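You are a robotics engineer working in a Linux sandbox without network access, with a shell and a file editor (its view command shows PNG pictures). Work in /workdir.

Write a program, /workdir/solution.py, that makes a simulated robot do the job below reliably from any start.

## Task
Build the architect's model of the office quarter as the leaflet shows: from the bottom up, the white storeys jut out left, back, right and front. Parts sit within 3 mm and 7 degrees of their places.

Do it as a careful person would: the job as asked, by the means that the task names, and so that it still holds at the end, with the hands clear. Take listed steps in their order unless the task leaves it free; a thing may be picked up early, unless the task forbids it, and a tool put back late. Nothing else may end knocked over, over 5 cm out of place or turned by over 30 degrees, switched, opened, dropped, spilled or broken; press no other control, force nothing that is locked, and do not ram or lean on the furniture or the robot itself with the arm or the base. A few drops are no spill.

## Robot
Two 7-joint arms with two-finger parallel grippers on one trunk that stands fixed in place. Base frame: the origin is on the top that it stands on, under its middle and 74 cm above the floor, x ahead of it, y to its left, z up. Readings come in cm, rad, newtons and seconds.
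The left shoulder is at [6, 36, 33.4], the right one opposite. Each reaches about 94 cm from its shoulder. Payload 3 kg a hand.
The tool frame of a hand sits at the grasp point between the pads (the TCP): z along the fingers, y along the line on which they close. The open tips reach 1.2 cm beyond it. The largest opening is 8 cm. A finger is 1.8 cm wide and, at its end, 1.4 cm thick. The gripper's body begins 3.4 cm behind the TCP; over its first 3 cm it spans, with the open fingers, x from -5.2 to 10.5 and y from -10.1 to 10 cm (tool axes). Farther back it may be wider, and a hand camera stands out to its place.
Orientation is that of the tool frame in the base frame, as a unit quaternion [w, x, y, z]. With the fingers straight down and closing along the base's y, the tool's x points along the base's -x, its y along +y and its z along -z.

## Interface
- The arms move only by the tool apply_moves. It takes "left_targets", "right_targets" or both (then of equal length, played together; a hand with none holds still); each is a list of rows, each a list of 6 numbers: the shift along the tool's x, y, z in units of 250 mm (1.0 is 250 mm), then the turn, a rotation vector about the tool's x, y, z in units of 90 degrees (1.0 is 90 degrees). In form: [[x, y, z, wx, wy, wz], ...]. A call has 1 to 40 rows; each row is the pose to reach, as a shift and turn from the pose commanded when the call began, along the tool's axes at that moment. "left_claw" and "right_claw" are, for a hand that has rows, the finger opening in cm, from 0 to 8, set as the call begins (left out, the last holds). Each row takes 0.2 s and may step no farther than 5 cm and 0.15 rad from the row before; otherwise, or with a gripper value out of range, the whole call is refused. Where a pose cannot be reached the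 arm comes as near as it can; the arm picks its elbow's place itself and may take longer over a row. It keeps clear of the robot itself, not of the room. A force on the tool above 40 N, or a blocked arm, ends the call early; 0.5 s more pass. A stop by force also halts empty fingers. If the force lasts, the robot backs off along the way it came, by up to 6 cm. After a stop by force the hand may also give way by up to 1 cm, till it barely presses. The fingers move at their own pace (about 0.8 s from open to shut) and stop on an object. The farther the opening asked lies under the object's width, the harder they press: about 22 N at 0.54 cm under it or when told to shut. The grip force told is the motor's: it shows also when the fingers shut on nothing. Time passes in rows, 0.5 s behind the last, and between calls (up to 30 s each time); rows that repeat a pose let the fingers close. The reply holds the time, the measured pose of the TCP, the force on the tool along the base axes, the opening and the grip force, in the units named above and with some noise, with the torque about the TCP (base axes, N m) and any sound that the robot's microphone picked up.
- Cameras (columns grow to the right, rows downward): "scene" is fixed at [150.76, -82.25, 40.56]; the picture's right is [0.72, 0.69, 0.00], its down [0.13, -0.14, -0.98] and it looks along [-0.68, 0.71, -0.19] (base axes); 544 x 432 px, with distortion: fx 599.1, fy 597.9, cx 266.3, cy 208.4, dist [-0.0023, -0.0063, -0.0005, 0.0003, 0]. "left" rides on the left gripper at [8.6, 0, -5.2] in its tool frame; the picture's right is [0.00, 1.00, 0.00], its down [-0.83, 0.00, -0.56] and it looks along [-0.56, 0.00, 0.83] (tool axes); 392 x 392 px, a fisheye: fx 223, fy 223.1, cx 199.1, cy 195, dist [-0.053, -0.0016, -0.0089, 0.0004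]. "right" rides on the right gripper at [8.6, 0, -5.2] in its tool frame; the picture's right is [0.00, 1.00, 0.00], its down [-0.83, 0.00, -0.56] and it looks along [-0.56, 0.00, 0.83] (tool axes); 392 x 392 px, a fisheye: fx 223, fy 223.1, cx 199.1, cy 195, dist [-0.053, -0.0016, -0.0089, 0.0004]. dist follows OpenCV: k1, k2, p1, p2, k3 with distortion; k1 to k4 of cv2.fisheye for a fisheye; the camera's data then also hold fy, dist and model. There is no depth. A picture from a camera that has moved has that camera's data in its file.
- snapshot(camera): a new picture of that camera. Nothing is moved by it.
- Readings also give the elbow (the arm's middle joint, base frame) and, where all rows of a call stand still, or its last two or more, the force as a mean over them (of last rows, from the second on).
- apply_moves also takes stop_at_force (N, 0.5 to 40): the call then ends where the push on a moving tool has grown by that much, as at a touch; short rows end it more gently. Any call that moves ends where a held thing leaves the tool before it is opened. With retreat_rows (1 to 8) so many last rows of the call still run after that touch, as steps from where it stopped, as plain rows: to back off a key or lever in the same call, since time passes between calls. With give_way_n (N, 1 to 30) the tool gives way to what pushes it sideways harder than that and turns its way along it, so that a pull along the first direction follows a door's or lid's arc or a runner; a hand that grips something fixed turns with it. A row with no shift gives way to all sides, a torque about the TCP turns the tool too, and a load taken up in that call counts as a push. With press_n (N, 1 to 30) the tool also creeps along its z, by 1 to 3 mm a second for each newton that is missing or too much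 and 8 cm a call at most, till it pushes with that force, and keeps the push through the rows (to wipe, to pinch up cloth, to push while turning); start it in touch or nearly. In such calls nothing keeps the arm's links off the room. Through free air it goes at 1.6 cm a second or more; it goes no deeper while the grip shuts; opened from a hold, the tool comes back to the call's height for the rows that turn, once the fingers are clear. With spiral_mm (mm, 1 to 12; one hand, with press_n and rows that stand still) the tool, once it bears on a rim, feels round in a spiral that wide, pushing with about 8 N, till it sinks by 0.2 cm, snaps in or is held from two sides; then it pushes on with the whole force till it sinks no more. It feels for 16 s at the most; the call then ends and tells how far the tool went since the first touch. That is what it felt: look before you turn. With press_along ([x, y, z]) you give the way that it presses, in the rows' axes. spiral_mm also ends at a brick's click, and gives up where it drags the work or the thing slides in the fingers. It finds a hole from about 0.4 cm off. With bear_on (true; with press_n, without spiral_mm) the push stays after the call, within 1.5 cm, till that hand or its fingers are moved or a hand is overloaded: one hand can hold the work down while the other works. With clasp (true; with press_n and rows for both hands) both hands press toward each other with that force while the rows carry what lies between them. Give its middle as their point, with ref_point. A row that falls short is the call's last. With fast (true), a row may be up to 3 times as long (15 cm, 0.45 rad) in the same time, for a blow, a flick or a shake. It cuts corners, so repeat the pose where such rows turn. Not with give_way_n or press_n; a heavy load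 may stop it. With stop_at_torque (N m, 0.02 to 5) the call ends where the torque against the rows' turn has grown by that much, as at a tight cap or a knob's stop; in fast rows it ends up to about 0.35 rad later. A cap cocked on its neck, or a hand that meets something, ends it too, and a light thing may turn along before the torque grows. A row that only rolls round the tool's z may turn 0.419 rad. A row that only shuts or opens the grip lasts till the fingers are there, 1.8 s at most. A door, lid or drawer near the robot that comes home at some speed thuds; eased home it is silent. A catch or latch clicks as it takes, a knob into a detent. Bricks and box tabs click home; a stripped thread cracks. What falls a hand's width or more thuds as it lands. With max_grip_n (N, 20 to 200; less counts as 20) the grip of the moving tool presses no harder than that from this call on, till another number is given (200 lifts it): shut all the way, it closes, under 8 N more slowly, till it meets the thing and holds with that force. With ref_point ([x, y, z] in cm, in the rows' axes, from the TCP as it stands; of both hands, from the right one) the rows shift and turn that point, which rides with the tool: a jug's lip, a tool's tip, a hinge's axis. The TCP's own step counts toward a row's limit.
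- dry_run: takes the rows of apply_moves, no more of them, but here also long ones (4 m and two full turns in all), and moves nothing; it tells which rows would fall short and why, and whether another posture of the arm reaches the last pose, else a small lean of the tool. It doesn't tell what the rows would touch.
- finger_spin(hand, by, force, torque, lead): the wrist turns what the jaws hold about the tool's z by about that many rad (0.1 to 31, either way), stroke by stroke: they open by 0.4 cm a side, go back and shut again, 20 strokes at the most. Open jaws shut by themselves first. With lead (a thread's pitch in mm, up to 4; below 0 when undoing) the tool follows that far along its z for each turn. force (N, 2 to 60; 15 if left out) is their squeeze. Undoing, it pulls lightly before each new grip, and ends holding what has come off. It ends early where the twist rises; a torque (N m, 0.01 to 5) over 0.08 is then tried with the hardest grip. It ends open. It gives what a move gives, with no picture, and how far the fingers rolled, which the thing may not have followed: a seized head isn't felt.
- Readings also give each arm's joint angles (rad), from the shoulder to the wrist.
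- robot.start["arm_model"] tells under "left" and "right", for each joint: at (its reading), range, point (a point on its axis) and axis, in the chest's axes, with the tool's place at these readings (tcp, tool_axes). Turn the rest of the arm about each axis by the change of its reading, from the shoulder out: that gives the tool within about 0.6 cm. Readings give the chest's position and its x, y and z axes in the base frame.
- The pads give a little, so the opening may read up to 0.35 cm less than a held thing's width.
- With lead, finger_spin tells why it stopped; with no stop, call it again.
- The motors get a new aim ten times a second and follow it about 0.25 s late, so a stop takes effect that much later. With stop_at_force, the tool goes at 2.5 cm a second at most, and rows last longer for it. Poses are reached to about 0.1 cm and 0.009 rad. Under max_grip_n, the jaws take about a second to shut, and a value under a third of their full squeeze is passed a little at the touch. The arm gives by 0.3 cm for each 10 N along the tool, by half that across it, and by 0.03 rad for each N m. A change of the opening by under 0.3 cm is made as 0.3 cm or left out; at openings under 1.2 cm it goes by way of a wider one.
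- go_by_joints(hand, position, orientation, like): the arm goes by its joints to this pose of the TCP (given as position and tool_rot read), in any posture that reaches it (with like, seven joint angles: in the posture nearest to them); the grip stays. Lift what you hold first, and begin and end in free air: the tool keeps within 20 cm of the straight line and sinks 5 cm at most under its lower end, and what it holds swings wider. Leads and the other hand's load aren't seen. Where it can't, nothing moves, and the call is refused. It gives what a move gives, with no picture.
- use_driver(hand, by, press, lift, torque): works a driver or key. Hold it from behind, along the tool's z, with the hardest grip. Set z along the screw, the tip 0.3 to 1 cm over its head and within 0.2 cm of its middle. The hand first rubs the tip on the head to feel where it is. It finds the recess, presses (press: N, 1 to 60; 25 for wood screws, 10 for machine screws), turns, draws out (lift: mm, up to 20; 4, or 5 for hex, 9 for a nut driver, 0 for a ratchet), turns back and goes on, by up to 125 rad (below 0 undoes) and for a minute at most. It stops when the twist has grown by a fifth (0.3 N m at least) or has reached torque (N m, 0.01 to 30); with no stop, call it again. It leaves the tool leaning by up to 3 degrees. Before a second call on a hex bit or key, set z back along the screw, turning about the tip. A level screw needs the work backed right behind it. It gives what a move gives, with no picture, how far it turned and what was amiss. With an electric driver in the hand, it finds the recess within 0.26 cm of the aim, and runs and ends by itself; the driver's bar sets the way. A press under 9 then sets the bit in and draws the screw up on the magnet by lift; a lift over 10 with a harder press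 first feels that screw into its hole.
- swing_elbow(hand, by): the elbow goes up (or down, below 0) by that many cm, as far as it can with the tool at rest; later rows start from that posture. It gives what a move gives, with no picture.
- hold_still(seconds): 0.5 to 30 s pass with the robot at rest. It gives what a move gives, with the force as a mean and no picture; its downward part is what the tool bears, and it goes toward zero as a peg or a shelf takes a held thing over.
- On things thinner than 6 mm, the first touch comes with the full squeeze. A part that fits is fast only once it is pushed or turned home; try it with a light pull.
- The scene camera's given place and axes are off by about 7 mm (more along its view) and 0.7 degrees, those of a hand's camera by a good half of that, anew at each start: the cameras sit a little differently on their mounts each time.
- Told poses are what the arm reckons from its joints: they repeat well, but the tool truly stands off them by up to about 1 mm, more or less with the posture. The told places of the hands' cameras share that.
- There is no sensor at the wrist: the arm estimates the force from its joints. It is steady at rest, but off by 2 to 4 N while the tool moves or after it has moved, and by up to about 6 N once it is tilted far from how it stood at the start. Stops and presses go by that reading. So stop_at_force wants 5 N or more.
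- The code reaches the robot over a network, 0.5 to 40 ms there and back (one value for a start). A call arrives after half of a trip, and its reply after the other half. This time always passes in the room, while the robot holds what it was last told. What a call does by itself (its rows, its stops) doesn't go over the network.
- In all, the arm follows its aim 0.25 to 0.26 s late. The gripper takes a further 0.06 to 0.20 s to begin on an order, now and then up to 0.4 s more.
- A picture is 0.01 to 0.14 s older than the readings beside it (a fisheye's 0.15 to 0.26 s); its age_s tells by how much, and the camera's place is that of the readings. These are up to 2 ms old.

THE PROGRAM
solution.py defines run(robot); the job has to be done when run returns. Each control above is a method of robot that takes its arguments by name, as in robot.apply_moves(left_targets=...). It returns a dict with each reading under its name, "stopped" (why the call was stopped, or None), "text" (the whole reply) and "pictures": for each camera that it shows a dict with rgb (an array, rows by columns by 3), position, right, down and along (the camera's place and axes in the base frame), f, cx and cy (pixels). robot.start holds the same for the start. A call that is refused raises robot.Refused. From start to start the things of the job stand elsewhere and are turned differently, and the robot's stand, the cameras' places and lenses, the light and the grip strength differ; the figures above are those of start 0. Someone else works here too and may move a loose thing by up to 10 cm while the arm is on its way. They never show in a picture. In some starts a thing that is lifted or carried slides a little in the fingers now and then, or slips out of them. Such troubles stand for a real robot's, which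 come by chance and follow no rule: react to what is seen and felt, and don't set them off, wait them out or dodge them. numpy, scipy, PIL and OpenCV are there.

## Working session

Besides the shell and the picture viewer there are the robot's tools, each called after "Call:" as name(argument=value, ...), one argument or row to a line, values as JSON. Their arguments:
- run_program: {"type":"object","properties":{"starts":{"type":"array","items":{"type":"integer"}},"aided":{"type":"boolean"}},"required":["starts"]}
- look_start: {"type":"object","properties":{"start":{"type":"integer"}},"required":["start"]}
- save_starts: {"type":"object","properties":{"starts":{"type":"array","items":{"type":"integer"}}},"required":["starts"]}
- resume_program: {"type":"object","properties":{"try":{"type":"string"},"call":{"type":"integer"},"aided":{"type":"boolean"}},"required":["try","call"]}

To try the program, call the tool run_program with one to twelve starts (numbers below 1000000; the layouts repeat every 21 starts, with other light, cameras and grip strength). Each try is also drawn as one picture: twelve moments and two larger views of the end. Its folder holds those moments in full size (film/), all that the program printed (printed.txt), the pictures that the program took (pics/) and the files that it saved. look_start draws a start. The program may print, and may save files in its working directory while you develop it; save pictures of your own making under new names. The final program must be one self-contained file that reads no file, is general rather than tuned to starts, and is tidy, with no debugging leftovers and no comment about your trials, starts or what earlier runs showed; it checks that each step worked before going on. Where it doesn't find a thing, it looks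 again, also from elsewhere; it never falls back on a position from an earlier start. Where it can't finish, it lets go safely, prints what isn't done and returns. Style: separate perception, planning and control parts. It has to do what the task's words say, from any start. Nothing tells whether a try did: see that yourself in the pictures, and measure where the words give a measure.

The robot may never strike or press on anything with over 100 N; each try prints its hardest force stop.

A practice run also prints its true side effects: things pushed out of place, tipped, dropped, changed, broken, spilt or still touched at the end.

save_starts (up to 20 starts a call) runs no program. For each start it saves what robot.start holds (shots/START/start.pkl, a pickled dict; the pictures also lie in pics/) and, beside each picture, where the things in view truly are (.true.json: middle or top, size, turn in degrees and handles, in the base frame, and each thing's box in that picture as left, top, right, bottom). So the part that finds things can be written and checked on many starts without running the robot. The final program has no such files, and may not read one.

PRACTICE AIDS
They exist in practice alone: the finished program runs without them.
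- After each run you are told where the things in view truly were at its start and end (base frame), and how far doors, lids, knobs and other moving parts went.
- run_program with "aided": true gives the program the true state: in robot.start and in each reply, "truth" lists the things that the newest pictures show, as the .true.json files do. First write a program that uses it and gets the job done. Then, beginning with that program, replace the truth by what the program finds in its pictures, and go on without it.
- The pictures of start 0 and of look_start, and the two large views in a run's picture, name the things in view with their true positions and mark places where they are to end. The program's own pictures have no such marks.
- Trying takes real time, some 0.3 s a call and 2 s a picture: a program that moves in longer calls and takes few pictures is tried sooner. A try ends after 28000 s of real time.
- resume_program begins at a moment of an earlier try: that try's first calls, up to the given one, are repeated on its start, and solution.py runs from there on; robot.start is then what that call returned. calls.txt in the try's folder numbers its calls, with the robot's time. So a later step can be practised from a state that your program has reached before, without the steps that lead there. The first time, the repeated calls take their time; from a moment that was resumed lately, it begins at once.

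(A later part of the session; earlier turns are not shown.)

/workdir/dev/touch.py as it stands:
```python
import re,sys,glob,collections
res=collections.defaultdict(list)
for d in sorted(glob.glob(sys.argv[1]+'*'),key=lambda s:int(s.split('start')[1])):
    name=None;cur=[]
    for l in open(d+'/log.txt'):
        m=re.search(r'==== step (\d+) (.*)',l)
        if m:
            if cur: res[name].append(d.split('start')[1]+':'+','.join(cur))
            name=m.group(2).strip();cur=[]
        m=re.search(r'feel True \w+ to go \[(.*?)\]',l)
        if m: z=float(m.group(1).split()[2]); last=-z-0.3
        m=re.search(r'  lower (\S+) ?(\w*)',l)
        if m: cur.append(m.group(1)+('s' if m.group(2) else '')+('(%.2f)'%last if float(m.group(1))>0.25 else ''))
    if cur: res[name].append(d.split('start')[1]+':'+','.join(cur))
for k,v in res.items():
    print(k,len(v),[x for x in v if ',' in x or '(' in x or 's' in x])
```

```bash
cd /workdir && sed -n 300,584p src/4_planning.py
```

```text
                cost += 3.0 * any(solid.hides(eye, self.focus[None])[0] for solid in self.obstacles.solids)
            self.approaches[key] = cost, opening
        return self.approaches[key]

    def stance(self, arm, grasp):
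        """The arm's cheapest stance with a grasp; its cost is without end if there is none."""
        key = arm, grasp
        if key not in self.stances:
            best, costs = Stance(np.inf, arm, None, grasp, None), self.open_costs(grasp)
            variants = np.flatnonzero(np.isfinite(costs))
            if len(variants):
                tools = self.frames[variants] @ grasp.hold
                strains = arm.strain(np.r_[tools, [backed(tool, STAND_OFF) for tool in tools]], self.obstacles)
                costs[variants] += strains.reshape(2, -1).max(0)
            for variant in np.argsort(costs):
                if costs[variant] >= best.cost:
                    break
                cost, opening = self.approach(grasp, variant)
                if costs[variant] + cost < best.cost:
                    best = Stance(costs[variant] + cost, arm, self.frames[variant], grasp, opening)
            self.stances[key] = best
        return self.stances[key]


class Way:
    """Finds paths for a moving body among obstacles. One that escapes may begin too near, if it gets no nearer."""

    def __init__(self, body, obstacles, escapes):
        self.body, self.obstacles, self.escapes = body, obstacles, escapes

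    def straight(self, start, end, least, long_way=False):
        """Tool poses that keep the least gap, in shorter rows where it is narrow; else None."""
        tools, narrowest = leg(start, end, long_way), CRUISE_GAP
        widest = self.obstacles.gap(self.body, start) if self.escapes else np.inf
        for tool in tools:
            gap = self.obstacles.gap(self.body, tool)
            if gap < min(least, widest - 0.1):
                return None
            narrowest, widest = min(narrowest, gap), max(widest, gap)
        return tools if narrowest >= CRUISE_GAP else leg(start, end, long_way, ROW_SHIFT / 3)

    def near(self, start, end, resting):
        """A straight path that comes no closer to things than the body is at a resting pose."""
        return self.straight(start, end, min(self.obstacles.gap(self.body, resting) - 0.15, LEAST_GAP))

    def over(self, start, goal):
        """Paths that go up, across and down, the lowest first."""
        twist, least = twist_between(start, goal), CRUISE_GAP
        nearby = np.linalg.norm(twist[:2]) < 3 and np.linalg.norm(twist[3:]) < 0.2
        if nearby:
            least = np.clip(0.8 * min(self.obstacles.gap(self.body, end) for end in (start, goal)), LEAST_GAP, CRUISE_GAP)
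        for height in np.arange(min(start[2, 3], goal[2, 3]), 46, 2.5):
            first, last = (raised(end, max(0, height - end[2, 3])) for end in (start, goal))
            for long_way in (False, True):
                lowest = min((self.body.skin @ tool[2, :3]).min() + tool[2, 3] for tool in [first] + leg(first, last, long_way))
                across = self.straight(first, last, least, long_way) if lowest >= CRUISE_FLOOR or nearby > long_way else None
                if across is not None:
                    up, down = self.near(start, first, start), self.near(last, goal, goal)
                    if up is None or down is None:
                        return
                    yield up + across + down


class Planner:
    """Chooses grasps, handovers, viewpoints and routes that keep clear of what is known."""

    def __init__(self, world, arms):
        self.world, self.arms = world, arms
        self.failures = []

    def other(self, arm):
        return next(other for other in self.arms if other is not arm)

    def obstacles(self, without=()):
        return Body.joined([TABLE, UNSEEN] + [thing.body for thing in self.world.things if thing not in without])

    def route(self, arm, goal, opening=None):
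        """Tool poses to a goal, or None if there is no way. At either end the hand may first draw back."""
        body, obstacles = arm.moving_body(opening), Body.joined([self.obstacles(), self.other(arm).standing_body()])
        for out, back, escapes in ((0, 0, False), (6, 0, False), (0, 6, False), (6, 6, False), (12, 12, False), (0, 0, True)):
            way, start, end = Way(body, obstacles, escapes), backed(arm.tool, out), backed(goal, back)
            leaving, arriving = way.near(arm.tool, start, arm.tool), way.near(end, goal, goal)
            if leaving is not None and arriving is not None:
                for tools in itertools.islice(way.over(start, end), 8):
                    if arm.can_follow(leaving + tools + arriving + [goal], way.obstacles):
                        return leaving + tools + arriving
        return None

    def viewpoints(self, arms, eye, target, yaw=None):
        """Arms and tool poses that put a camera at the eye and look at the target, the easiest first."""
        obstacles, options = self.obstacles(), []
        uprights = yaws(30, yaw or 0, (yaw or 0) + 359) @ POINTING_DOWN
        rotations = np.array([rotation_onto(upright @ CAMERA_MOUNT[:3, 2], unit(target - eye)) @ upright for upright in uprights])
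        tools = np.array([pose(eye - rotation @ CAMERA_MOUNT[:3, 3], rotation) for rotation in rotations])
        for arm in arms:
            wish = tool_yaw(arm.tool[:3, :3]) if yaw is None else yaw
            costs = arm.strain(tools, obstacles) + (degrees_between(rotations[..., 2], -EZ) / 40) ** 2
            costs += np.abs(wrapped_degrees(tool_yaw(rotations) - wish)) / (120 if yaw is None else 20)
            costs += np.linalg.norm(arm.tool[:3, 3] - eye) / 40
            body = arm.moving_body(8.0 if arm.load is None else None)
            options += [(cost, arm, tool) for cost, tool in zip(costs, tools) if cost < np.inf
                        and obstacles.gap(body, tool) >= CRUISE_GAP and transform(tool, body.skin)[:, 2].min() >= CRUISE_FLOOR]
        return [option[1:] for option in sorted(options, key=lambda option: option[0])]

    def note_failure(self, stance):
        self.failures.append((stance.arm, stance.frame @ stance.grasp.hold))

    def doubted(self, stance):
        """The stance, at a higher cost for each time that one like it has failed."""
        if stance.frame is None:
            return stance
        twists = [twist_between(tool, stance.frame @ stance.grasp.hold) for arm, tool in self.failures if arm is stance.arm]
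        alike = sum(np.linalg.norm(twist[:3]) < 1.5 and np.linalg.norm(twist[3:]) < 0.3 for twist in twists)
        return stance._replace(cost=stance.cost + 2.0 * alike)

    def source(self, thing, ignored=(), least=LEAST_GAP, foreseen=()):
        frames = rolled_level(thing.shape, thing.frame) @ thing.shape.symmetries
        obstacles = Body.joined([self.obstacles([thing, *ignored]), *foreseen])
        return Site(thing.shape, frames, obstacles, 62, focus=thing.centre + 0.3 * EZ, least=least)

    def seat(self, index, ignored):
        step, aim = STEPS[index], self.world.aim(index)
        return Site(step.shape, aim @ step.shape.symmetries, self.obstacles(ignored), 95, focus=aim[:3, 3] + (step.depth + 0.3) * EZ)

    def free_spots(self, thing, shunned=()):
        """A site with the roomiest spots of the board near a part but far from shunned points, and its rests there."""
        shape, board = thing.shape, self.world.board
        spots = transform(board.frame, grid((0, 0, RACK_TOP), BOARD.corners.max(0)[:2] - shape.radius - 2, 1.5))
        others = [solid for solid in self.world.solids(thing) if solid is not board.body.solids[0]]
        room = Body(others).distances(spots, shape.radius + 4) - shape.radius
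        costs = 2 * (1 - room / 4) ** 2 + np.linalg.norm(spots - thing.centre, axis=1) / 30 + np.where(room < 0.3, 50, 0)
        for point in shunned:
            costs += (16 - np.linalg.norm(spots - point, axis=1)).clip(0)
        costs += 2 - self.world.leaflet.body.distances(spots, 12) / 12 - self.world.plinth.body.distances(spots, 12) / 12
        costs += (np.abs(spots[:, 1]) > 45) + (spots[:, 0] < 40)
        rests = [(np.eye(3), 8 * shape.is_peg), (turn(EX, 90), 3), (turn(EX, -90), 3), (turn(EX, 180), 9)]
        frames, frame_costs = [], []
        for _ in range(3):
            spot, cost = spots[costs.argmin()], costs.min()
            costs[np.linalg.norm(spots - spot, axis=1) < 8] = np.inf
            for (rest, rest_cost), yaw in itertools.product(rests[:2] if shape.is_peg else rests, yaws(30)):
                frame = pose(spot - yaw @ rest @ shape.centre, yaw @ rest)
                frame = raised(frame, BOARD_TOP - transform(frame, shape.skin)[:, 2].min())
                if not shape.is_round or shape.is_peg or abs(rest[2, 2]) > 0.5:
                    for symmetry in shape.symmetries[::6 if shape.is_round else 4]:
                        frames.append(frame @ symmetry)
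                        frame_costs.append(cost + rest_cost)
        return Site(shape, np.array(frames), self.obstacles([thing]), 62, np.array(frame_costs))

    def stances(self, site, budget, target=None, firm=True):
        """The stances at a site within a budget, the cheapest first; with a target, only those that may suit that too."""
        result, sites = [], [site, target] if target else [site]
        for grasp in grasps(site.shape):
            spare = budget - grasp.cost
            if (grasp.firm or not firm) and sum(each.lean_costs(grasp).min() for each in sites) <= spare \
                    and grasp.fits and sum(each.open_costs(grasp).min() for each in sites) <= spare:
                result += [self.doubted(site.stance(arm, grasp)) for arm in self.arms]
        result = [stance._replace(cost=stance.cost + stance.grasp.cost) for stance in result]
        return sorted((stance for stance in result if stance.cost < np.inf), key=lambda stance: stance.cost)

    def meeting(self, thing, give, take):
        """The cost and the two stances for passing a part between the arms, or None."""
        obstacles = self.obstacles([thing])
        for cost, symmetry, opening, release in pairings(give.grasp, take.grasp)[:2]:
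            frames, costs = self.meeting_frames(give, symmetry @ take.grasp.hold)
            sides = [(give.arm, give.grasp.hold), (take.arm, symmetry @ take.grasp.hold)]
            for arm, hold in sides:
                costs += arm.strain(np.r_[frames @ hold, frames @ backed(hold, STAND_OFF)], obstacles).reshape(2, -1).max(0) / 2
            for index in np.argsort(costs)[:np.isfinite(costs).sum()]:
                tools = [frames[index] @ hold for _, hold in sides]
                if all(obstacles.gap(hand_body(4.0), tool) >= CRUISE_GAP + 0.4
                       and transform(tool, HAND_BACK.skin)[:, 2].min() > CRUISE_FLOOR for tool in tools):
                    return cost + costs[index], (give._replace(frame=frames[index], opening=release),
                                                 take._replace(frame=frames[index] @ symmetry, opening=opening))
        return None

    def meeting_frames(self, give, other_hold):
        """Poses of a part in the air, with their costs, at which the two hands that hold it form a V."""
        ours, theirs = give.grasp.hold[:3, 2], other_hold[:3, 2]
        up, aside = -unit(ours + theirs), unit(theirs - ours) * give.arm.outward
        upright = np.array([np.cross(aside, up), aside, up])
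        frames, costs = [], []
        for spot, height, yaw, lean in itertools.product(grid(self.world.board.centre * (1, 0, 0), (0, 12), 12),
                                                         (15, 21, 32), (-25, 0, 25), (0, 20)):
            rotation = turn(EZ, yaw) @ turn(EY, lean) @ upright
            frames.append(pose(spot + height * EZ - rotation @ give.grasp.hold[:3, 3], rotation))
            costs.append((height - 15) / 12 + 0.5 * (np.linalg.norm((spot - self.world.plinth.centre)[:2]) < 14))
        return np.array(frames), np.array(costs)

    def direct_plans(self, thing, picks, target, seats):
        drops = [self.doubted(target.stance(pick.arm, pick.grasp)) for pick in picks]
        return [Plan(pick.cost + drop.cost, thing, pick, None, drop, seats) for pick, drop in zip(picks, drops) if drop.cost < np.inf]

    def handover_plans(self, thing, picks, drops, budget):
        pairs = [(pick.cost + drop.cost + HANDOVER_COST, pick, drop) for pick in picks for drop in drops if pick.arm is not drop.arm]
        plans = []
        for cost, pick, drop in sorted(pairs, key=lambda pair: pair[0])[:150]:
            if cost > budget or len(plans) >= 4:
                break
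            meeting = self.meeting(thing, pick, drop)
            if meeting:
                plans.append(Plan(cost + meeting[0], thing, pick, meeting[1], drop, True))
        return plans

    def plan_seating(self, index, things, ignored=(), held=None):
        """The cheapest plan that takes one of the things, or the one held in a stance, to a step's seat."""
        sites = [(thing, None if held else self.source(thing, ignored), self.seat(index, [thing, *ignored])) for thing in things]
        best = None
        for budget in (0.7, 2, 4, 7, 11, 16):
            plans = []
            for thing, source, target in sites:
                plans += self.direct_plans(thing, [held] if held else self.stances(source, budget, target), target, True)
                if budget > HANDOVER_COST:
                    spare = (budget - HANDOVER_COST) / 2 + 1
                    picks = [held] if held else self.stances(source, spare)
                    plans += self.handover_plans(thing, picks, self.stances(target, spare), budget + 3)
            best = min(plans, key=lambda plan: plan.cost, default=None)
            if best and best.cost <= 1.2 * budget + 1.8:
                break
        return best

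    def plan_set_down(self, thing, held=None, shunned=(), least=LEAST_GAP):
        """The cheapest plan that takes a thing to a free spot."""
        target = self.free_spots(thing, shunned)
        source = None if held else self.source(thing, least=least)
        for budget in (3, 7, 12):
            picks = [held] if held else self.stances(source, budget, firm=False)
            picks = [pick for arm in self.arms for pick in [pick for pick in picks if pick.arm is arm][:4]]
            plans = self.direct_plans(thing, picks, target, False)
            if plans:
                return min(plans, key=lambda plan: plan.cost)
        return None

    def in_the_way(self, thing, frame, heights):
        """The loose parts that a thing would meet on its way straight up from a frame."""
        return [other for other in self.world.loose if other is not thing
                and min(other.body.gap(thing.shape.body, raised(frame, height)) for height in heights)
                < (min(other.body.gap(thing.shape.body, frame), 0) - 0.2 if heights[0] else 0.2)]

    def crowd_round(self, index, things):
        """The loose parts that keep the hand from the best way to do a step, and the points where they do."""
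        wish = self.plan_seating(index, things, self.world.loose)
        if wish is None:
            return [], []
        stances = wish.pick, wish.drop
        return [other for other in self.world.loose if other is not wish.thing and any(
            approach(other.body, stance.frame @ stance.grasp.hold, stance.grasp.width)[0] > 2 for stance in stances)
        ], [stance.frame[:3, 3] for stance in stances]

    def detours(self, index, free, covers, desperate):
        """Plans, or None for each that fails, that make a step easier by moving a part to a free spot."""
        for thing in covers:
            yield self.plan_set_down(thing)
        for thing in free:
            yield None if thing.moves else self.plan_set_down(thing)
        crowd, points = self.crowd_round(index, free)
        for thing in sorted(crowd, key=lambda thing: thing.moves):
            yield None if thing.moves > 1 else self.plan_set_down(thing, shunned=points)
        for least, thing in itertools.product((0.0, -0.2), covers + free + crowd) if desperate else ():
            yield self.plan_set_down(thing, shunned=[thing.centre], least=least)

    def plan_rescue(self, thing):
        """A plan that takes a part away if the growing model would shut it in; else None."""
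        world = self.world
        if world.plinth.body.distances(thing.centre[None], 12)[0] >= 12:
            return None
        last = max(index for index, step in enumerate(STEPS) if step.shape is thing.shape)
        site = self.source(thing, world.loose, foreseen=[STEPS[index].shape.body.placed(world.place(index)) for index in range(last)])
        if any(self.stances(site, budget, firm=False) for budget in (0.5, 3, 7, 10)):
            return None
        return self.plan_set_down(thing)

    def plan_step(self, index):
        """The next thing to carry for a step: its part, or first a part to a spot where it is not in the way."""
        kind = [thing for thing in self.world.loose if thing.shape is STEPS[index].shape]
        covers = {thing: self.in_the_way(thing, self.world.aim(index), (0, 1.5, 3))
                  + self.in_the_way(thing, thing.frame, (0.7, 1.5, 3)) for thing in kind}
        free = [thing for thing in kind if not covers[thing]]
        plan = self.plan_seating(index, free)
        if plan and plan.cost < DETOUR_COST:
            return plan
        covers = list(dict.fromkeys(other for thing in kind for other in covers[thing]))
        return next(filter(None, self.detours(index, free, covers, plan is None)), plan)
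```

```bash
cd /workdir && grep -n "^class \|^def \|    def " src/3_perception.py && sed -n '/^class World/,$p' src/3_perception.py
```

```text
18:def colour_tones(rgb):
23:def paint_match(tones, paints):
30:def finger_solids(opening, margin=0.0):
34:        def layer(z, inner, outer, half):
43:class Camera:
46:    def __init__(self):
50:    def take_white(self, plinth, views):
60:class View:
63:    def __init__(self, picture, camera, tool, opening):
80:    def frame(self):
84:    def eye(self):
87:    def project(self, points):
96:    def covers(self, pixels, margin=4):
101:    def sees(self, points, solids=()):
115:    def sample(image, pixels):
119:    def tones(self, pixels):
123:    def edge_field(self):
131:    def edge_maps(self):
138:    def paint_map(self, paint):
143:    def novelty(self, things):
153:    def seed_map(self, shape, known):
162:def outline_samples(shape, eye):
188:def edge_samples(shape, eye):
211:def spot_weights(shape, eye):
222:def match_edges(shape, frame, view, solids, reach):
260:def twist_rows(matches, centre):
264:def robust_weights(matches, residuals, scale):
268:def belief(shift, spin, axes=np.eye(3)):
278:def judge(shape, frame, views, solids):
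295:def fit(shape, frame, views, solids, prior, reaches=(6, 4, 3, 2, 2), expected=None):
315:def calibrate(plinth, views, solids):
349:def draw(weights, count):
356:def template(shape, direction):
364:def rate_poses(shape, rotations, anchors, views):
378:        def mean_of(maps, layers, pixels):
391:def best_poses(shape, rotations, middles, reach, step, views):
400:def anchored(shape, anchor, rotation):
405:def rest_rotations(shape):
416:def lookalikes(shape, frame):
423:def best_views(views, point, solids, count):
428:        def cost(view):
441:def plausibility(shape, frame, solids):
452:def levelled(shape, frame):
461:def settle(shape, frame, views, solids, reaches=(4, 3, 2, 2)):
463:    def rated(result, bonus=1.0):
477:def distinct_best(shape, rotations, scores, degrees, count):
487:def guesses(shape, seed, views):
499:def examine(shape, seed, views, solids):
515:class Search:
518:    def __init__(self, world, views, points):
527:    def promise(self, shape):
535:    def find(self, shape, count):
561:def beyond_doubt(shape, result):
568:def same_place(shape, frame, other):
574:def scan(shape, rotations, middle, reach, views, solids, prior):
582:class Thing:
585:    def __init__(self, shape, frame, score=SURE):
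589:    def move_to(self, frame):
594:class World:
597:    def __init__(self):
602:    def things(self):
605:    def solids(self, without=None):
608:    def stack_tops(self):
612:    def near_model(self, point):
615:    def place(self, index):
618:    def find_layout(self, views, middle):
635:    def calibrate(self, views):
640:    def track_layout(self, views):
645:    def move_plinth(self, frame):
650:    def track_plinth(self, views, hiding=()):
658:    def find_plinth(self, views):
665:    def track(self, thing, views, hiding=(), slack=0.3):
679:    def track_loose(self, views, target=None):
696:    def forget(self, thing):
701:    def credit(self, shape, result):
706:    def missing(self, held=()):
711:    def aim(self, index):
721:    def misfit(self, index, frame):
730:def measure_held(shape, expected, view, solids, height_known=False):
class World:
    """What is known of the things on the table: the layout, the loose parts and the model so far."""

    def __init__(self):
        self.board = self.leaflet = self.plinth = None
        self.loose, self.seated, self.phantoms = [], {}, []

    @property
    def things(self):
        return [thing for thing in (self.board, self.leaflet, self.plinth, *self.seated.values(), *self.loose) if thing]

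    def solids(self, without=None):
        return [solid for thing in self.things if thing is not without for solid in thing.body.solids]

    def stack_tops(self):
        """The seated steps that carry no other part yet."""
        return sorted(set(self.seated) - {STEPS[index].carrier for index in self.seated})

    def near_model(self, point):
        return bool(self.seated) and self.plinth.body.distances(np.array([[*point[:2], PLINTH_TOP]]), 5.0)[0] < 5.0

    def place(self, index):
        return self.plinth.frame @ STEPS[index].place

    def find_layout(self, views, middle):
        """Finds the plinth, the board and the leaflet in pictures from high up. Tells whether it did."""
        level = belief((3, 3, 0.05), (0.1, 0.1, 5))
        plinth = scan(PLINTH, yaws(3), (*middle, BOARD_TOP + PLINTH.anchor[2]), (15, 24), views, [], level)
        if plinth.score < DOUBTFUL:
            return False
        self.plinth = Thing(PLINTH, plinth.frame)
        for camera in {view.camera for view in views}:
            camera.take_white(plinth.frame, views)
        across = np.vstack([yaws(1.5, 66, 115), yaws(1.5, -114, -65)])
        board = scan(BOARD, across, (*self.plinth.centre[:2], BOARD.anchor[2]), (9, 15), views, self.plinth.body.solids, level)
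        self.board = Thing(BOARD, board.frame)
        behind = self.board.centre * (1, 1, 0) + (-24, 0, LEAFLET_FOOT)
        leaflet = scan(LEAFLET, yaws(2, 60, 121) @ LEAFLET_LEAN, behind, (9, 27), views, [], belief((3, 3, 0.1), (1, 1, 5)))
        self.leaflet = Thing(LEAFLET, leaflet.frame)
        return min(board.score, leaflet.score) > DOUBTFUL / 2

    def calibrate(self, views):
        self.plinth.move_to(calibrate(self.plinth.frame, views, []))
        for camera in {view.camera for view in views}:
            camera.take_white(self.plinth.frame, views)

    def track_layout(self, views):
        for thing, lean in ((self.board, 0.1), (self.leaflet, 1.0)):
            prior = belief((0.5, 0.5, 0.05), (lean, lean, 1))
            thing.move_to(fit(thing.shape, thing.frame, views, self.solids(thing), prior, (5, 3, 2)).frame)

    def move_plinth(self, frame):
        change = frame @ inverse(self.plinth.frame)
        for thing in [self.plinth, *self.seated.values()]:
            thing.move_to(change @ thing.frame)

    def track_plinth(self, views, hiding=()):
        """Refits the plinth, and the model with it, if enough of it is in sight. False if it is not where it was."""
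        level = pose((*self.plinth.frame[:2, 3], BOARD_TOP), turn(EZ, heading(self.plinth.frame[:3, 0])))
        result = fit(PLINTH, level, views, self.solids(self.plinth) + list(hiding), belief((0.4, 0.4, 0.08), (0.12, 0.12, 1.5)))
        if result.score > DOUBTFUL and result.seen > 30:
            self.move_plinth(result.frame)
        return result.score > DOUBTFUL or result.seen < 60

    def find_plinth(self, views):
        middle = (*self.plinth.frame[:2, 3], BOARD_TOP + PLINTH.anchor[2])
        result = scan(PLINTH, yaws(3), middle, 12, views, [], belief((3, 3, 0.05), (0.1, 0.1, 5)))
        if result.score > DOUBTFUL:
            self.move_plinth(result.frame)
        return self.track_plinth(views)

    def track(self, thing, views, hiding=(), slack=0.3):
        """Refits a part that is thought not to have moved, or only a little."""
        shape, solids = thing.shape, self.solids(thing) + list(hiding)
        lean = 4 if shape.is_peg else 1.5
        prior = belief((slack, slack, 0.06), (lean, lean, 5))
        result = fit(shape, thing.frame, views, solids, prior)
        if result.score < 0.7 * thing.score and result.seen > 5 and slack > 0.2:
            rotations = yaws(5, -20, 21) @ thing.frame[:3, :3]
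            scores, anchors = best_poses(shape, rotations, [transform(thing.frame, shape.anchor)], 1.2, 0.15, views)
            nudged = fit(shape, anchored(shape, anchors[scores.argmax()], rotations[scores.argmax()]), views, solids, prior)
            if nudged.score > max(1.3 * result.score, 0.7 * thing.score):
                return nudged
        return result

    def track_loose(self, views, target=None):
        """Refits the loose parts that the views show well, and returns those that are gone, after dropping them."""
        gone = []
        for thing in self.loose:
            near = [view for view in best_views(views, thing.centre, self.solids(thing), 3)
                    if np.linalg.norm(view.eye - thing.centre) < 27]
            if thing is target:
                near = views
            if near:
                result = self.track(thing, near)
                if result.score < min(0.55 * thing.score, DOUBTFUL) and (thing is target or result.seen > 15):
                    gone.append(thing)
                elif thing is target or result.score > 0.85 * thing.score:
                    thing.move_to(result.frame)
        self.loose = [thing for thing in self.loose if thing not in gone]
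        return gone

    def forget(self, thing):
        """Drops a loose part that could not be taken. A find at the same place counts for less from now on."""
        self.loose.remove(thing)
        self.phantoms.append(thing)

    def credit(self, shape, result):
        """A find, with its score lowered for each time that no such part could be taken there."""
        count = sum(thing.shape is shape and same_place(shape, result.frame, thing.frame) for thing in self.phantoms)
        return result._replace(score=result.score * 0.85 ** count)

    def missing(self, held=()):
        """How many parts of each kind are not accounted for."""
        known = [thing.shape for thing in [*self.loose, *self.seated.values(), *held]]
        return {shape: count - known.count(shape) for shape, count in KIT.items() if count > known.count(shape)}

    def aim(self, index):
        """Where to seat a step's part: at its place, but within the play of its socket on the carrier."""
        step, place = STEPS[index], self.place(index)
        if step.carrier is None:
            return place
        carrier = self.seated[step.carrier].frame
        offset = (carrier[:3, 3] - self.place(step.carrier)[:3, 3]) * (1, 1, 0)
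        play = 0.0 if step.shape.is_peg else 0.04
        return shifted(place, unit(offset) * max(np.linalg.norm(offset) - play, 0))

    def misfit(self, index, frame):
        """How far, in cm and degrees, a pose is from a step's place."""
        shape, place = STEPS[index].shape, self.place(index)
        distance = np.linalg.norm(transform(frame, shape.centre) - transform(place, shape.centre))
        if shape.is_round:
            return distance, degrees_between(frame[:3, 2], place[:3, 2])
        return distance, np.degrees(Rotation.from_matrix((inverse(frame) @ place @ shape.symmetries)[:, :3, :3]).magnitude().min())


def measure_held(shape, expected, view, solids, height_known=False):
    """Fits a part between the fingers. It may have slid or swung there since it was at the expected pose."""
    axes, height = view.tool[:3, :3], belief((9, 9, 0.02 if height_known else 9), 90)
    tilt = 4 if shape.is_peg else 1.5
    best = fit(shape, expected, [view], solids, belief((0.15, 0.05, 0.08), (tilt, tilt + 1, tilt), axes) + height, (5, 3, 2, 2))
    loose = belief((0.4, 0.06, 0.4), (tilt, 12, tilt), axes) + height
    small = [*itertools.product([0], [0] if height_known else (0, 0.4, 0.8), (0, -12, 12)), (-0.6, 0, 0), (0.6, 0, 0)]
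    large = itertools.product((0, -0.8, 0.8, -1.6, 1.6), (0, 0.7), (0, -25, 25, -50, 50))
    for slips, gain in ((small, 1.15 if shape.is_round else 1.06), (large, 1.5)):
        starts = [twisted(expected, np.r_[aside * axes[:, 0] - drop * EZ, np.radians(swing) * axes[:, 1]], view.tool[:3, 3])
                  for aside, drop, swing in slips]
        slid = max((fit(shape, start, [view], solids, loose, (7, 4, 3, 2, 2)) for start in starts), key=lambda result: result.score)
        if slid.score > max(gain * best.score, 0.7 * DOUBTFUL):
            best = slid
        if best.score > DOUBTFUL:
            break
    return best
```

```bash
cd /workdir && sed -n 436,592p src/3_perception.py; grep -n "Step\b\|^STEPS" -A0 src/2_kit.py; sed -n '/^TREE = /,/^[A-Z_]* = .*Shape/p' src/2_kit.py | head -50
```

```text
LEANS = np.array([np.eye(3)] + [turn((np.cos(a), np.sin(a), 0), lean) for lean, count in ((8, 6), (16, 10), (24, 12))
                                for a in np.arange(count) * 2 * np.pi / count])


def plausibility(shape, frame, solids):
    """Near 1 where a part rests on something, less where it would float, cut into things or tip over."""
    points = transform(frame, np.r_[shape.skin, [shape.anchor]])
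    gaps = Body(solids + TABLE.solids).distances(points)
    floating, cutting = max(gaps.min() - 0.1, 0), max(-gaps.min() - 0.15, 0)
    support = cv2.convexHull(points[gaps < max(gaps.min(), 0) + 0.2, :2].astype(np.float32))
    tipping = max(-cv2.pointPolygonTest(support, tuple(points[-1, :2]), True) - 0.3, 0)
    return ((0.5 + 0.5 * np.exp(-(floating / 0.4) ** 2)) * (0.8 + 0.2 * np.exp(-(tipping / 0.4) ** 2))
            * np.exp(-(cutting / 0.6) ** 2))


def levelled(shape, frame):
    """The pose turned so that the part lies on a face or stands, if it nearly does; else None."""
    axis = 2 if shape.is_round else np.abs(frame[2, :3]).argmax()
    up = frame[:3, axis] * np.sign(frame[2, axis])
    if degrees_between(up, EZ) > (50 if shape.is_round else 8):
        return None
    return anchored(shape, transform(frame, shape.anchor), rotation_onto(up, EZ) @ frame[:3, :3])


def settle(shape, frame, views, solids, reaches=(4, 3, 2, 2)):
    """Fits a loose part, both freely and as resting on what is under it, and takes the likelier."""
    def rated(result, bonus=1.0):
        return result._replace(score=result.score * plausibility(shape, result.frame, solids) * bonus)

    fits = [rated(fit(shape, frame, views, solids, belief(0.7, 12), reaches))]
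    level = levelled(shape, fits[0].frame)
    for start, lean in [(fits[0].frame, 5)] + [(level, 0.1)] * (level is not None):
        grounds = [0, BOARD_TOP, BOARD_TOP + PLINTH_TOP] + [RACK_TOP - TREE_DEPTH] * (shape.is_peg and start is level)
        for rise in np.subtract(grounds, transform(start, shape.skin)[:, 2].min()):
            if abs(rise) < 0.5:
                resting = fit(shape, raised(start, rise), views, solids, belief((0.7, 0.7, 0.03), (lean, lean, 12)), (3, 2))
                fits.append(rated(resting, 1.06 + 0.08 * shape.is_peg if start is level else 1.02))
    return max(fits, key=lambda result: result.score)


def distinct_best(shape, rotations, scores, degrees, count):
    """Indices of the best scores, with rotations that differ by so much, or give another outline."""
    scores, least = scores.copy(), max(0.06, 0.8 * scores.max())
    while count > 0 and scores.max() > least:
        index, count = scores.argmax(), count - 1
        yield index
        cosines = np.einsum("rij,ij->rj", rotations, rotations[index])
        scores[(cosines[:, 2] if shape.is_round else np.abs(cosines).min(1)) > np.cos(np.radians(degrees))] = 0


def guesses(shape, seed, views):
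    """Likely poses of a part whose anchor lies near a seed point, the best first."""
    rotations = rest_rotations(shape)
    scores, anchors = best_poses(shape, rotations, [seed + EZ * z for z in (-0.9, 0, 0.9)], 1.5, 0.3, views[:3])
    for index in distinct_best(shape, rotations, scores, 30, 3):
        turned = np.vstack([LEANS @ turn(EZ, yaw) @ rotations[index] for yaw in (-6, 0, 6)])
        levels = [anchors[index] + EZ * z for z in (-0.6, -0.3, 0, 0.3, 0.6)]
        fine, places = best_poses(shape, turned, levels, 0.45, 0.15, views[:3])
        for best in distinct_best(shape, turned, fine, 10, 3):
            yield anchored(shape, places[best], turned[best])


def examine(shape, seed, views, solids):
    """The best fit of a part whose anchor lies near a seed point."""
    views = best_views(views, seed + EZ, solids, 4)
    fits = []
    for frame in guesses(shape, seed, views) if len(views) > 1 else ():
        fits.append(settle(shape, frame, views, solids))
        best = max(fits, key=lambda result: result.score)
        likeness = max(result.edges * np.sqrt(result.colour) for result in fits)
        if best.score > SURE + (0.25 if shape.is_peg else 0.05) or likeness < DOUBTFUL - 0.2 + 0.06 * min(len(fits), 4):
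            break
    if not fits or best.score < DOUBTFUL / 2:
        return None
    others = [settle(shape, frame, views, solids, (3, 2)) for frame in lookalikes(shape, best.frame)]
    return max([best, *others], key=lambda result: result.score * (1.15 if result.frame[2, 2] > 0.8 else 1))


class Search:
    """Looks for parts at the points of a space, in a set of views."""

    def __init__(self, world, views, points):
        self.world, self.views, self.points = world, views, points
        self.sights = []
        for view in views:
            near = np.flatnonzero(unit(view.eye - points)[:, 2] > 0.7)
            near = near[view.sees(points[near])]
            weights = np.linalg.norm(points[near] - view.eye, axis=1) ** -4.0
            self.sights.append((near, np.rint(view.project(points[near])).astype(int), weights))

    def promise(self, shape):
        known = [thing for thing in self.world.things if thing is not self.world.board]
        total, weight = np.zeros((2, len(self.points)))
        for view, (near, pixels, weights) in zip(self.views, self.sights):
            total[near] += weights * view.seed_map(shape, known)[pixels[:, 1], pixels[:, 0]]
            weight[near] += weights
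        return total / (weight + 40.0 ** -4)

    def find(self, shape, count):
        """Poses for parts of a kind apart from what is known, the best first. It stops once count of them are sure."""
        promise, solids = self.promise(shape), self.world.solids()
        index = np.flatnonzero(promise > 0.15 * promise.max())
        promise, points = promise[index], self.points[index]
        for solid in solids:
            promise[solid.distance(points) < 0.3] = 0
        found = []
        for _ in range(14 + 6 * count):
            if not promise.any() or sum(result.score > SURE for result in found) >= count:
                break
            seed = points[promise.argmax()]
            promise[np.abs(points - seed).max(1) < 1.6] = 0
            result = examine(shape, seed, self.views, solids)
            result = result and self.world.credit(shape, result)
            if result is None or result.score < DOUBTFUL:
                continue
            rivals = [other for other in found if same_place(shape, result.frame, other.frame)]
            if all(result.score > other.score for other in rivals):
                found = [other for other in found if not any(other is rival for rival in rivals)] + [result]
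            if result.score > SURE:
                promise[shape.solids[0].distance(transform(inverse(result.frame), points)) < 2.0] *= 0.5
                promise[shape.solids[0].distance(transform(inverse(result.frame), points)) < 1.0] = 0
        return sorted(found, key=lambda result: -result.score)


def beyond_doubt(shape, result):
    """Whether a find needs no closer look. From afar, slants of round parts are hard to tell, and so are sockets from studs."""
    if shape.is_peg:
        return shape is not SPIRE and result.score > SURE + 0.1
    return result.frame[2, 2] > 0.8 and result.score > SURE + 0.1 * shape.is_round


def same_place(shape, frame, other):
    """Whether two parts of a kind would cut into each other."""
    core = shape.anchor + 0.6 * (shape.solids[0].corners - shape.anchor)
    return shape.solids[0].distance(transform(inverse(other) @ frame, core)).min() < 0


def scan(shape, rotations, middle, reach, views, solids, prior):
    """The best fit of a large thing whose anchor lies at the height of a middle, and within reach of it."""
    scores, anchors = best_poses(shape, rotations, grid(middle, reach, 3.0), 1.2, 0.6, views)
    fits = [fit(shape, anchored(shape, anchors[index], rotations[index]), views, solids, prior, (8, 6, 4, 3, 2, 2))
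            for index in np.argsort(-scores)[:6]]
    return max(fits, key=lambda result: result.score)


class Thing:
    """A shape at a pose, with the score of the fit that put it there and how often it has been set down."""

    def __init__(self, shape, frame, score=SURE):
        self.shape, self.score, self.moves = shape, score, 0
        self.move_to(frame)

    def move_to(self, frame):
        self.frame = pose(frame[:3, 3], Rotation.from_matrix(frame[:3, :3]).as_matrix())
        self.body, self.centre = self.shape.body.placed(self.frame), transform(self.frame, self.shape.centre)

361:Step = namedtuple("Step", "name shape place carrier depth")
--
371:            steps.append(Step(name, shape, pose((*site, height - (depth or 0)), turn(EZ, yaw)), carrier, depth or STUD_HEIGHT))
--
385:STEPS = leaflet_steps()
```

```bash
cd /workdir && sed -n '/^SPIRE/,$p' src/2_kit.py | head -90; cat dev/debug.py; cat dev/edit.py
```

```text
# ---------------- DEBUG ----------------
import pickle, time, traceback, sys
np.set_printoptions(precision=2, suppress=True, linewidth=200)
DBG = dict(n=0, calls=0, truth=None, t0=time.time(), log=None, builder=None)
def log(*a):
    DBG['log'].write('[%d c%d p%d] ' % (time.time() - DBG['t0'], DBG['calls'], DBG['n']) + ' '.join(str(x) for x in a) + '\n'); DBG['log'].flush()
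def fs(f):
    return '%s lean %.1f yaw %.1f' % (f[:3, 3], degrees_between(f[:3, 2], EZ), heading(f[:3, 0]))
def vs_truth(shape, frame):
    T = [t for t in DBG['truth'] or [] if shape.name in t['name']]
    if not T: return ''
    c = transform(frame, shape.centre); t = min(T, key=lambda t: np.linalg.norm(c - t['centre']))
    d = c - t['centre']
    if np.linalg.norm(d) > 3: return 'truth far'
    per = 360 / (shape.symmetry or 1e9)
    return 'truth d %s tilt %s/%.1f dyaw %.1f' % (d, t['tilt'], degrees_between(frame[:3, 2], EZ), (heading(frame[:3, 0]) - t['yaw'] + per / 2) % per - per / 2)
class Spy:
    def __init__(s, r): s.r = r; s.start = r.start; s.Refused = r.Refused
    def __getattr__(s, k):
        def f(**kw):
            DBG['calls'] += 1
            if DBG['calls'] > 800 or time.time() - DBG['t0'] > 6300: raise RuntimeError('debug limit')
            rep = getattr(s.r, k)(**kw)
            if k == 'snapshot':
                DBG['truth'] = rep.get('truth'); DBG['pic'] = rep['pictures'][kw['camera']]
            else:
                DBG['reply'] = rep
                if rep.get('stopped'): log('   stopped:', rep['stopped'][:60], '..', rep['stopped'][-90:])
            return rep
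        return f
def wrap(cls, name, after=None, before=None):
    old = getattr(cls, name) if cls else globals()[name]
    def new(*a, **k):
        if before: before(*a, **k)
        t = time.process_time(); r = old(*a, **k)
        if after: after(r, time.process_time() - t, *a, **k)
        return r
    if cls: setattr(cls, name, new)
    else: globals()[name] = new
def world_state(w):
    return dict(board=w.board and w.board.frame, leaflet=w.leaflet and w.leaflet.frame, plinth=w.plinth and w.plinth.frame,
                loose=[(t.shape.name, t.frame, t.score) for t in w.loose], seated={i: t.frame for i, t in w.seated.items()})
def _pic(v, dt, drv, arm):
    b = DBG['builder']; v.number = DBG['n']
    pickle.dump(dict(pic=DBG['pic'], truth=DBG['truth'], side=arm.side, tool=arm.tool, opening=arm.opening, joints=arm.joints, correction=arm.camera.correction, white=arm.camera.white, cams={a.side: (a.camera.correction, a.camera.white) for a in b.arms},
                     world=world_state(b.world), caller=[f.name for f in traceback.extract_stack()[-12:-2] if f.name != 'new'], call=DBG['calls'],
                     arms={a.side: dict(tool=a.tool, joints=a.joints, opening=a.opening, load=a.load and (a.load.thing.shape.name, a.load.grasp.hold, a.load.grasp.width)) for a in b.arms}),
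                open('v%03d.pkl' % DBG['n'], 'wb'))
    DBG['n'] += 1
wrap(Driver, 'picture', _pic)
wrap(None, 'scan', lambda r, dt, shape, *a: log('scan', shape.name, '%.2f' % r.score, fs(r.frame), '%.1fs' % dt))
wrap(World, 'calibrate', lambda r, dt, w, v: log('calibrated', fs(w.plinth.frame), [twist_between(np.eye(4), a.camera.correction) * (1, 1, 1, 57, 57, 57) for a in DBG['builder'].arms]))
wrap(World, 'track_layout', lambda r, dt, w, v: log('layout', fs(w.board.frame), fs(w.leaflet.frame)))
wrap(Search, 'find', lambda r, dt, s, shape, n: log('find', shape.name, '%.1fs' % dt, *['\n      %.2f %s %s' % (x.score, fs(x.frame), vs_truth(shape, x.frame)) for x in r]))
wrap(Builder, 'look_closer', lambda r, dt, b, shape, f, n: f and n and log('look_closer', *['\n      %.2f %s %s' % (x.score, fs(x.frame), vs_truth(shape, x.frame)) for x in b.world.loose if x.shape is shape]))
def ss(s):
    t = s.frame @ s.grasp.hold
    return '%s c%.1f tcp %s lean %.0f yaw %.0f w%.1f o%s hold %s' % (s.arm.side, s.cost, t[:3, 3], degrees_between(t[:3, 2], -EZ), tool_yaw(t[:3, :3]), s.grasp.width, s.opening, s.grasp.hold[:3, 3])
def _plan(p, dt, *a, **k):
    if p is None: return log('PLAN none %.1fs' % dt)
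    log('PLAN %s cost %.1f seats %s %.1fs\n      pick %s\n      drop %s' % (p.thing.shape.name, p.cost, p.seats, dt, ss(p.pick), ss(p.drop)), *['\n      meet ' + ss(s) for s in p.meeting or ()])
wrap(Planner, 'plan_step', _plan, lambda p, i: log('==== step', i, STEPS[i].name))
wrap(Planner, 'plan_set_down', _plan)
wrap(Planner, 'plan_rescue', lambda r, dt, p, t: (r or dt > 1.5) and log('RESCUE', t.shape.name, bool(r), '%.1fs' % dt))
wrap(Planner, 'route', lambda r, dt, p, arm, goal, *a: (r is None or dt > 2) and log('route', arm.side, r and len(r), '%.1fs' % dt, goal[:3, 3]))
def _track(r, dt, w, thing, views, *a):
    log('  track', thing.shape.name, 'score %.2f (was %.2f) seen %.0f' % (r.score, thing.score, r.seen), 'moved', twist_between(thing.frame, r.frame, thing.shape.centre) * (1, 1, 1, 57, 57, 57), vs_truth(thing.shape, r.frame))
wrap(World, 'track', _track)
def _fit(r, dt, shape, *a, **k):
    if shape is PLINTH: DBG['plinth'] = r
wrap(None, 'fit', _fit)
wrap(World, 'track_plinth', lambda r, dt, w, *a: log('  plinth', r, '%.2f seen %.0f' % (DBG['plinth'].score, DBG['plinth'].seen), fs(w.plinth.frame)))
def _held(r, dt, shape, expected, view, *a):
    t = twist_between(expected, r.frame, shape.centre); R = view.tool[:3, :3]
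    log('  held', shape.name, 'score %.2f' % r.score, 'moved(tool)', t[:3] @ R, t[3:] @ R * 57, vs_truth(shape, r.frame))
wrap(None, 'measure_held', _held)
wrap(Builder, 'check_offered', lambda r, dt, b, thing, st, views: log('  offered', twist_between(b.planner.other(st.arm).load_frame, thing.frame, thing.shape.centre) * (1, 1, 1, 57, 57, 57), vs_truth(thing.shape, thing.frame)))
wrap(Driver, 'close_on', lambda r, dt, d, arm, w: log('  closed', r, arm.opening, arm.squeeze))
def _feel(r, dt, d, arm, goal, *a):
    rep = DBG['reply']
    log('  feel', r, 'left to go', goal[:3, 3] - arm.tool[:3, 3], 'F', np.array(rep[arm.side + '_ft_force']), arm.load and ('load ' + fs(arm.load_frame)) or '')
wrap(Driver, 'feel', _feel)
wrap(Builder, 'lower', lambda r, dt, b, arm, i, g, f: log('  lower %.2f' % r, 'spiral' * f))
wrap(Builder, 'stands_home', lambda r, dt, b, arm, i: log('  stands_home', r, np.array(b.world.misfit(i, arm.load_frame))))
wrap(Driver, 'raise_elbow', lambda r, dt, d, arm: log('  elbow', arm.side, arm.joints))
wrap(Builder, 'inspect', before=lambda b, i: log('INSPECT', STEPS[i].name))
wrap(Builder, 'check_model', before=lambda b: log('==== check_model'))
wrap(Builder, 'confirm', lambda r, dt, b, i, v, m: log('  confirm', STEPS[i].name, r, np.array(b.world.misfit(i, b.world.seated[i].frame))))
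wrap(Builder, 'recover', before=lambda b, t: log('TROUBLE', t, t.spot))
wrap(Builder, '__init__', lambda r, dt, b, robot: DBG.update(builder=b))
_run = run
def run(robot):
    DBG['log'] = open('log.txt', 'w'); DBG['t0'] = time.time()
    try:
        _run(Spy(robot))
    except Exception:
        log(traceback.format_exc()); print(traceback.format_exc()[-600:])
    log('end'); print('%.0f s, %d calls, %d pictures' % (time.time() - DBG['t0'], DBG['calls'], DBG['n']))
K='/workdir/src/2_kit.py'; P='/workdir/src/4_planning.py'; J='/workdir/src/6_job.py'; V='/workdir/src/3_perception.py'; C='/workdir/src/5_control.py'; G='/workdir/src/1_geometry.py'; D='/workdir/dev/debug.py'
def sub(p,old,new,n=1):
    s=open(p).read(); assert s.count(old)>=1,(p,old); open(p,'w').write(s.replace(old,new) if n==0 else s.replace(old,new,n))
def between(p,a,b,new):
    s=open(p).read(); i=s.index(a); j=s.index(b,i) if b else len(s); open(p,'w').write(s[:i]+new+s[j:])
```

```bash
cd /workdir && grep -n "^TREE\|^SPIRE\|^STUD\|^DOME\|_DEPTH\|^def tree\|^def spire" src/2_kit.py; sed -n '/^def tree/,/^def [a-z]*(/p' src/2_kit.py | head -60; sed -n 325,391p src/2_kit.py
```

```text
174:STUD_HEIGHT = 0.7
175:STUD, LONG_STUD = (0.75, 0.75), (2.5, 0.75)
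178:TREE_SITES = [(7.0, 0.4), (-10.0, -7.4), (-10.0, -3.4), (-5.8, -7.4)]
181:TREE_DEPTH, BRIDGE_DEPTH, SPIRE_DEPTH = 1.1, 1.1, 0.9
334:                        [(-12.8, 0.4, RACK_TOP), (-12, 0.4, RACK_TOP - TREE_DEPTH), (-11.2, 0.4, RACK_TOP)]]
370:            depth = {TREE: TREE_DEPTH, BRIDGE: BRIDGE_DEPTH, SPIRE: SPIRE_DEPTH}.get(shape)

def make_board():
    """The board that the kit lies on, with the rack for the trees and the spire. A slot stands for its holes."""
    shape = Shape("board", 1, 1.2)
    shape.add_box((-36.55, -15.95, 0), (36.75, 15.95, BOARD_TOP), "board")
    shape.spacing = 0.6
    shape.add_box((-12.05, -13.2, BOARD_TOP), (12.95, -10.8, RACK_TOP), "rack")
    shape.finish()
    shape.solids[1:] = [Solid.box((-12.05, y - half, 0), (12.95, y + half, top)) for y, half, top in
                        [(-12.8, 0.4, RACK_TOP), (-12, 0.4, RACK_TOP - TREE_DEPTH), (-11.2, 0.4, RACK_TOP)]]
    return shape


def make_leaflet():
    """The leaflet on its stand, with its origin in the middle of its lower edge and z up its page."""
    shape = Shape("leaflet", 1, 1.2)
    shape.add_box((-21, 0, 0), (21, 0.4, 29.7), "paper", spots=False)
    shape.add_spots([(x, 0, z) for x in np.linspace(-20, 20, 9) for z in (0.6, 1.2)], -EY, "paper")
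    shape.add_spots([(x, 0, z) for x in (-20.3, 20.3) for z in np.linspace(3, 24, 8)], -EY, "paper")
    shape.add_panel((12.08, 0, 4.45), EX * 4.38, EZ * 3.45, "plan", "paper")
    for x, z, paint in [(14, 6.6, "navy"), (15.3, 6.6, "navy"), (14.9, 2.4, "teal"), (8.5, 2.4, "green"), (9.8, 2.8, "green")]:
        shape.add_spots([(x, 0, z)] * 2, -EY, paint)
    shape.finish()
    shape.anchor = np.zeros(3)
    page = shape.corners @ LEAFLET_LEAN.T
    shape.solids = [Solid(np.r_[page, page * (1, 1, 0) - EZ * LEAFLET_FOOT] @ LEAFLET_LEAN)]
    return shape


BOARD, LEAFLET = make_board(), make_leaflet()
PLINTH, WING, ROOF, HALL, DOME = make_plinth(), make_wing(), make_roof(), make_hall(), make_dome()
BRIDGE, TREE, LOBBY, STOREY = make_bridge(), make_tree(), make_lobby(), make_storey()
GARDEN, TOP, SPIRE = make_garden(), make_top(), make_spire()

# A step of the leaflet: the part's place in the plinth's frame (x to the right, y to the back),
# the index of the step whose part carries it, and how far it sinks over a stud or into a hole.
Step = namedtuple("Step", "name shape place carrier depth")


def leaflet_steps():
    steps = []

    def stack(site, layers):
        height, carrier = PLINTH_TOP, None
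        for name, shape, yaw in layers:
            depth = {TREE: TREE_DEPTH, BRIDGE: BRIDGE_DEPTH, SPIRE: SPIRE_DEPTH}.get(shape)
            steps.append(Step(name, shape, pose((*site, height - (depth or 0)), turn(EZ, yaw)), carrier, depth or STUD_HEIGHT))
            height, carrier = height + shape.solids[0].corners[:, 2].max(), len(steps) - 1

    stack(WING_SITE, [("lower wing floor", WING, 0), ("upper wing floor", WING, 0), ("solar roof", ROOF, 0)])
    stack(HALL_SITE, [("round hall", HALL, 0), ("dome", DOME, 0)])
    stack(BRIDGE_SITE, [("footbridge", BRIDGE, 0)])
    for number, site in enumerate(TREE_SITES, 1):
        stack(site, [(f"tree {number}", TREE, 0)])
    stack(TOWER_SITE, [("lobby block", LOBBY, 0), ("storey jutting left", STOREY, 180), ("storey jutting back", STOREY, 90),
                       ("storey jutting right", STOREY, 0), ("storey jutting front", STOREY, -90),
                       ("roof garden", GARDEN, 0), ("tower top", TOP, 0), ("spire", SPIRE, 0)])
    return steps


STEPS = leaflet_steps()

# The parts by kind, from the plainest to tell apart to the hardest.
KIT = {shape: sum(step.shape is shape for step in STEPS)
       for shape in (WING, ROOF, DOME, BRIDGE, TOP, GARDEN, TREE, LOBBY, HALL, STOREY, SPIRE)}
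```

```bash
cd /workdir && cat dev/t_tree.py; python3 dev/touch.py runs/011_ | tail -30
```

```text
from lr import *
import sys
np.set_printoptions(precision=2,suppress=True,linewidth=200)
for d in sorted(glob.glob('/workdir/runs/'+sys.argv[1]+'*'),key=lambda s:int(s.split('start')[1])):
    r=Run(d); L=open(d+'/log.txt').read().split('\n'); first=None; out=[]
    for n,p in enumerate(r.P[:-2]):
        q=p['arms'][p['side']]
        if not q['load'] or q['load'][0]!='tree' or 'seat' not in p['caller']: first=None; continue
        if 'sight_seat' in p['caller'] and first is None: first=n
        if 'stands_home' in p['caller']:
            i=[k for k in r.P[n+1]['world']['seated'] if k not in p['world']['seated']]
            if not i: continue
            i=i[0]; W=r.world(n+1); R=q['tool'][:3,:3]
            p1=r.P[first+1]; h1=r.P[first+1]['arms'][p['side']]['load'][1]; W1=r.world(first+1)
            t1=W1.place(i); hold=h1
            # tool xy of first attempt (upright tree at aim)
            f1=q['tool']@inverse(hold); first_err=(transform(f1,(0,0,0))-W1.place(i)[:3,3])
            W2=r.world(min(n+2,len(r.P)-1)); 
            after=(transform(W2.seated[i].frame,TREE.anchor)-transform(W2.place(i),TREE.anchor))@R if i in W2.seated else None
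            held=(transform(W.seated[i].frame,TREE.anchor)-transform(W.place(i),TREE.anchor))@R
            seg=[l for l in L if f' p{n}]' in l or f' p{n-0}] ' in l]
            sp=any('sank and' in l for l in seg); F=[l.split('F [')[1].split(']')[0].split()[-1] for l in seg if 'F [' in l]
            if n-first>1 or np.linalg.norm(after[:2])>.2: print(d.split('start')[1],i,p['side'][0],'n',n-first,'S' if sp else ' ','hold z %.2f'%hold[2,3],'tool moved',(first_err@R)[:2],'crown held',held[:2],'after',after[:2],F[-1:])
            first=None
lower wing floor 12 ['2:0.70(0.55),0.05', '3:0.70(0.53),0.14', '6:0.70(0.54),0.06', '7:0.70(0.51),0.70(0.73),0.70(0.71),0.70(0.76),0.70(0.70),0.01']
upper wing floor 12 ['6:0.70(0.49),0.10']
solar roof 12 []
round hall 12 ['3:0.70(0.53)', '4:0.70(0.59)', '6:0.70(0.59)', '8:0.70(0.53)']
dome 8 []
footbridge 12 []
tree 1 12 ['4:0.82(0.82),-0.02s', '8:1.10(1.07),-0.03s', '10:1.10(1.16),-0.10s']
tree 2 12 ['0:1.10(1.03),0.04s', '2:1.10(1.03),0.13s', '2:1.10(0.98),0.05s', '6:1.10(1.06),0.04s']
tree 3 15 ['0:1.50(1.50),0.02s', '2:1.10(1.16),-0.02s', '3:1.10(1.00),-0.00s', '10:1.10(1.10),0.03s']
tree 4 9 ['6:1.10(1.09),0.04s', '7:1.10(1.09),0.05s']
lobby block 12 ['0:0.70(0.50)', '2:0.70(0.50),0.70(0.87),0.02', '6:0.70(0.53),0.15', '7:0.70(0.54),0.70(0.71),0.70(0.67),0.70(0.84),0.70(0.74),0.70(0.68),0.70(0.58),-0.05', '8:0.70(0.54),0.70(0.77),0.70(0.67),0.70(0.76),0.70(0.77),0.70(0.67),0.70(0.57),0.11', '9:0.70(0.48)', '10:0.70(0.55),0.70(0.65),0.70(0.83),0.70(0.75),0.70(0.70),0.70(0.66),0.08', '11:0.70(0.57),0.13']
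storey jutting left 10 ['1:0.70(0.55),0.21', '8:0.70(0.58),0.15']
storey jutting back 10 []
storey jutting right 10 []
storey jutting front 10 []
roof garden 10 []
tower top 10 []
spire 10 []
```

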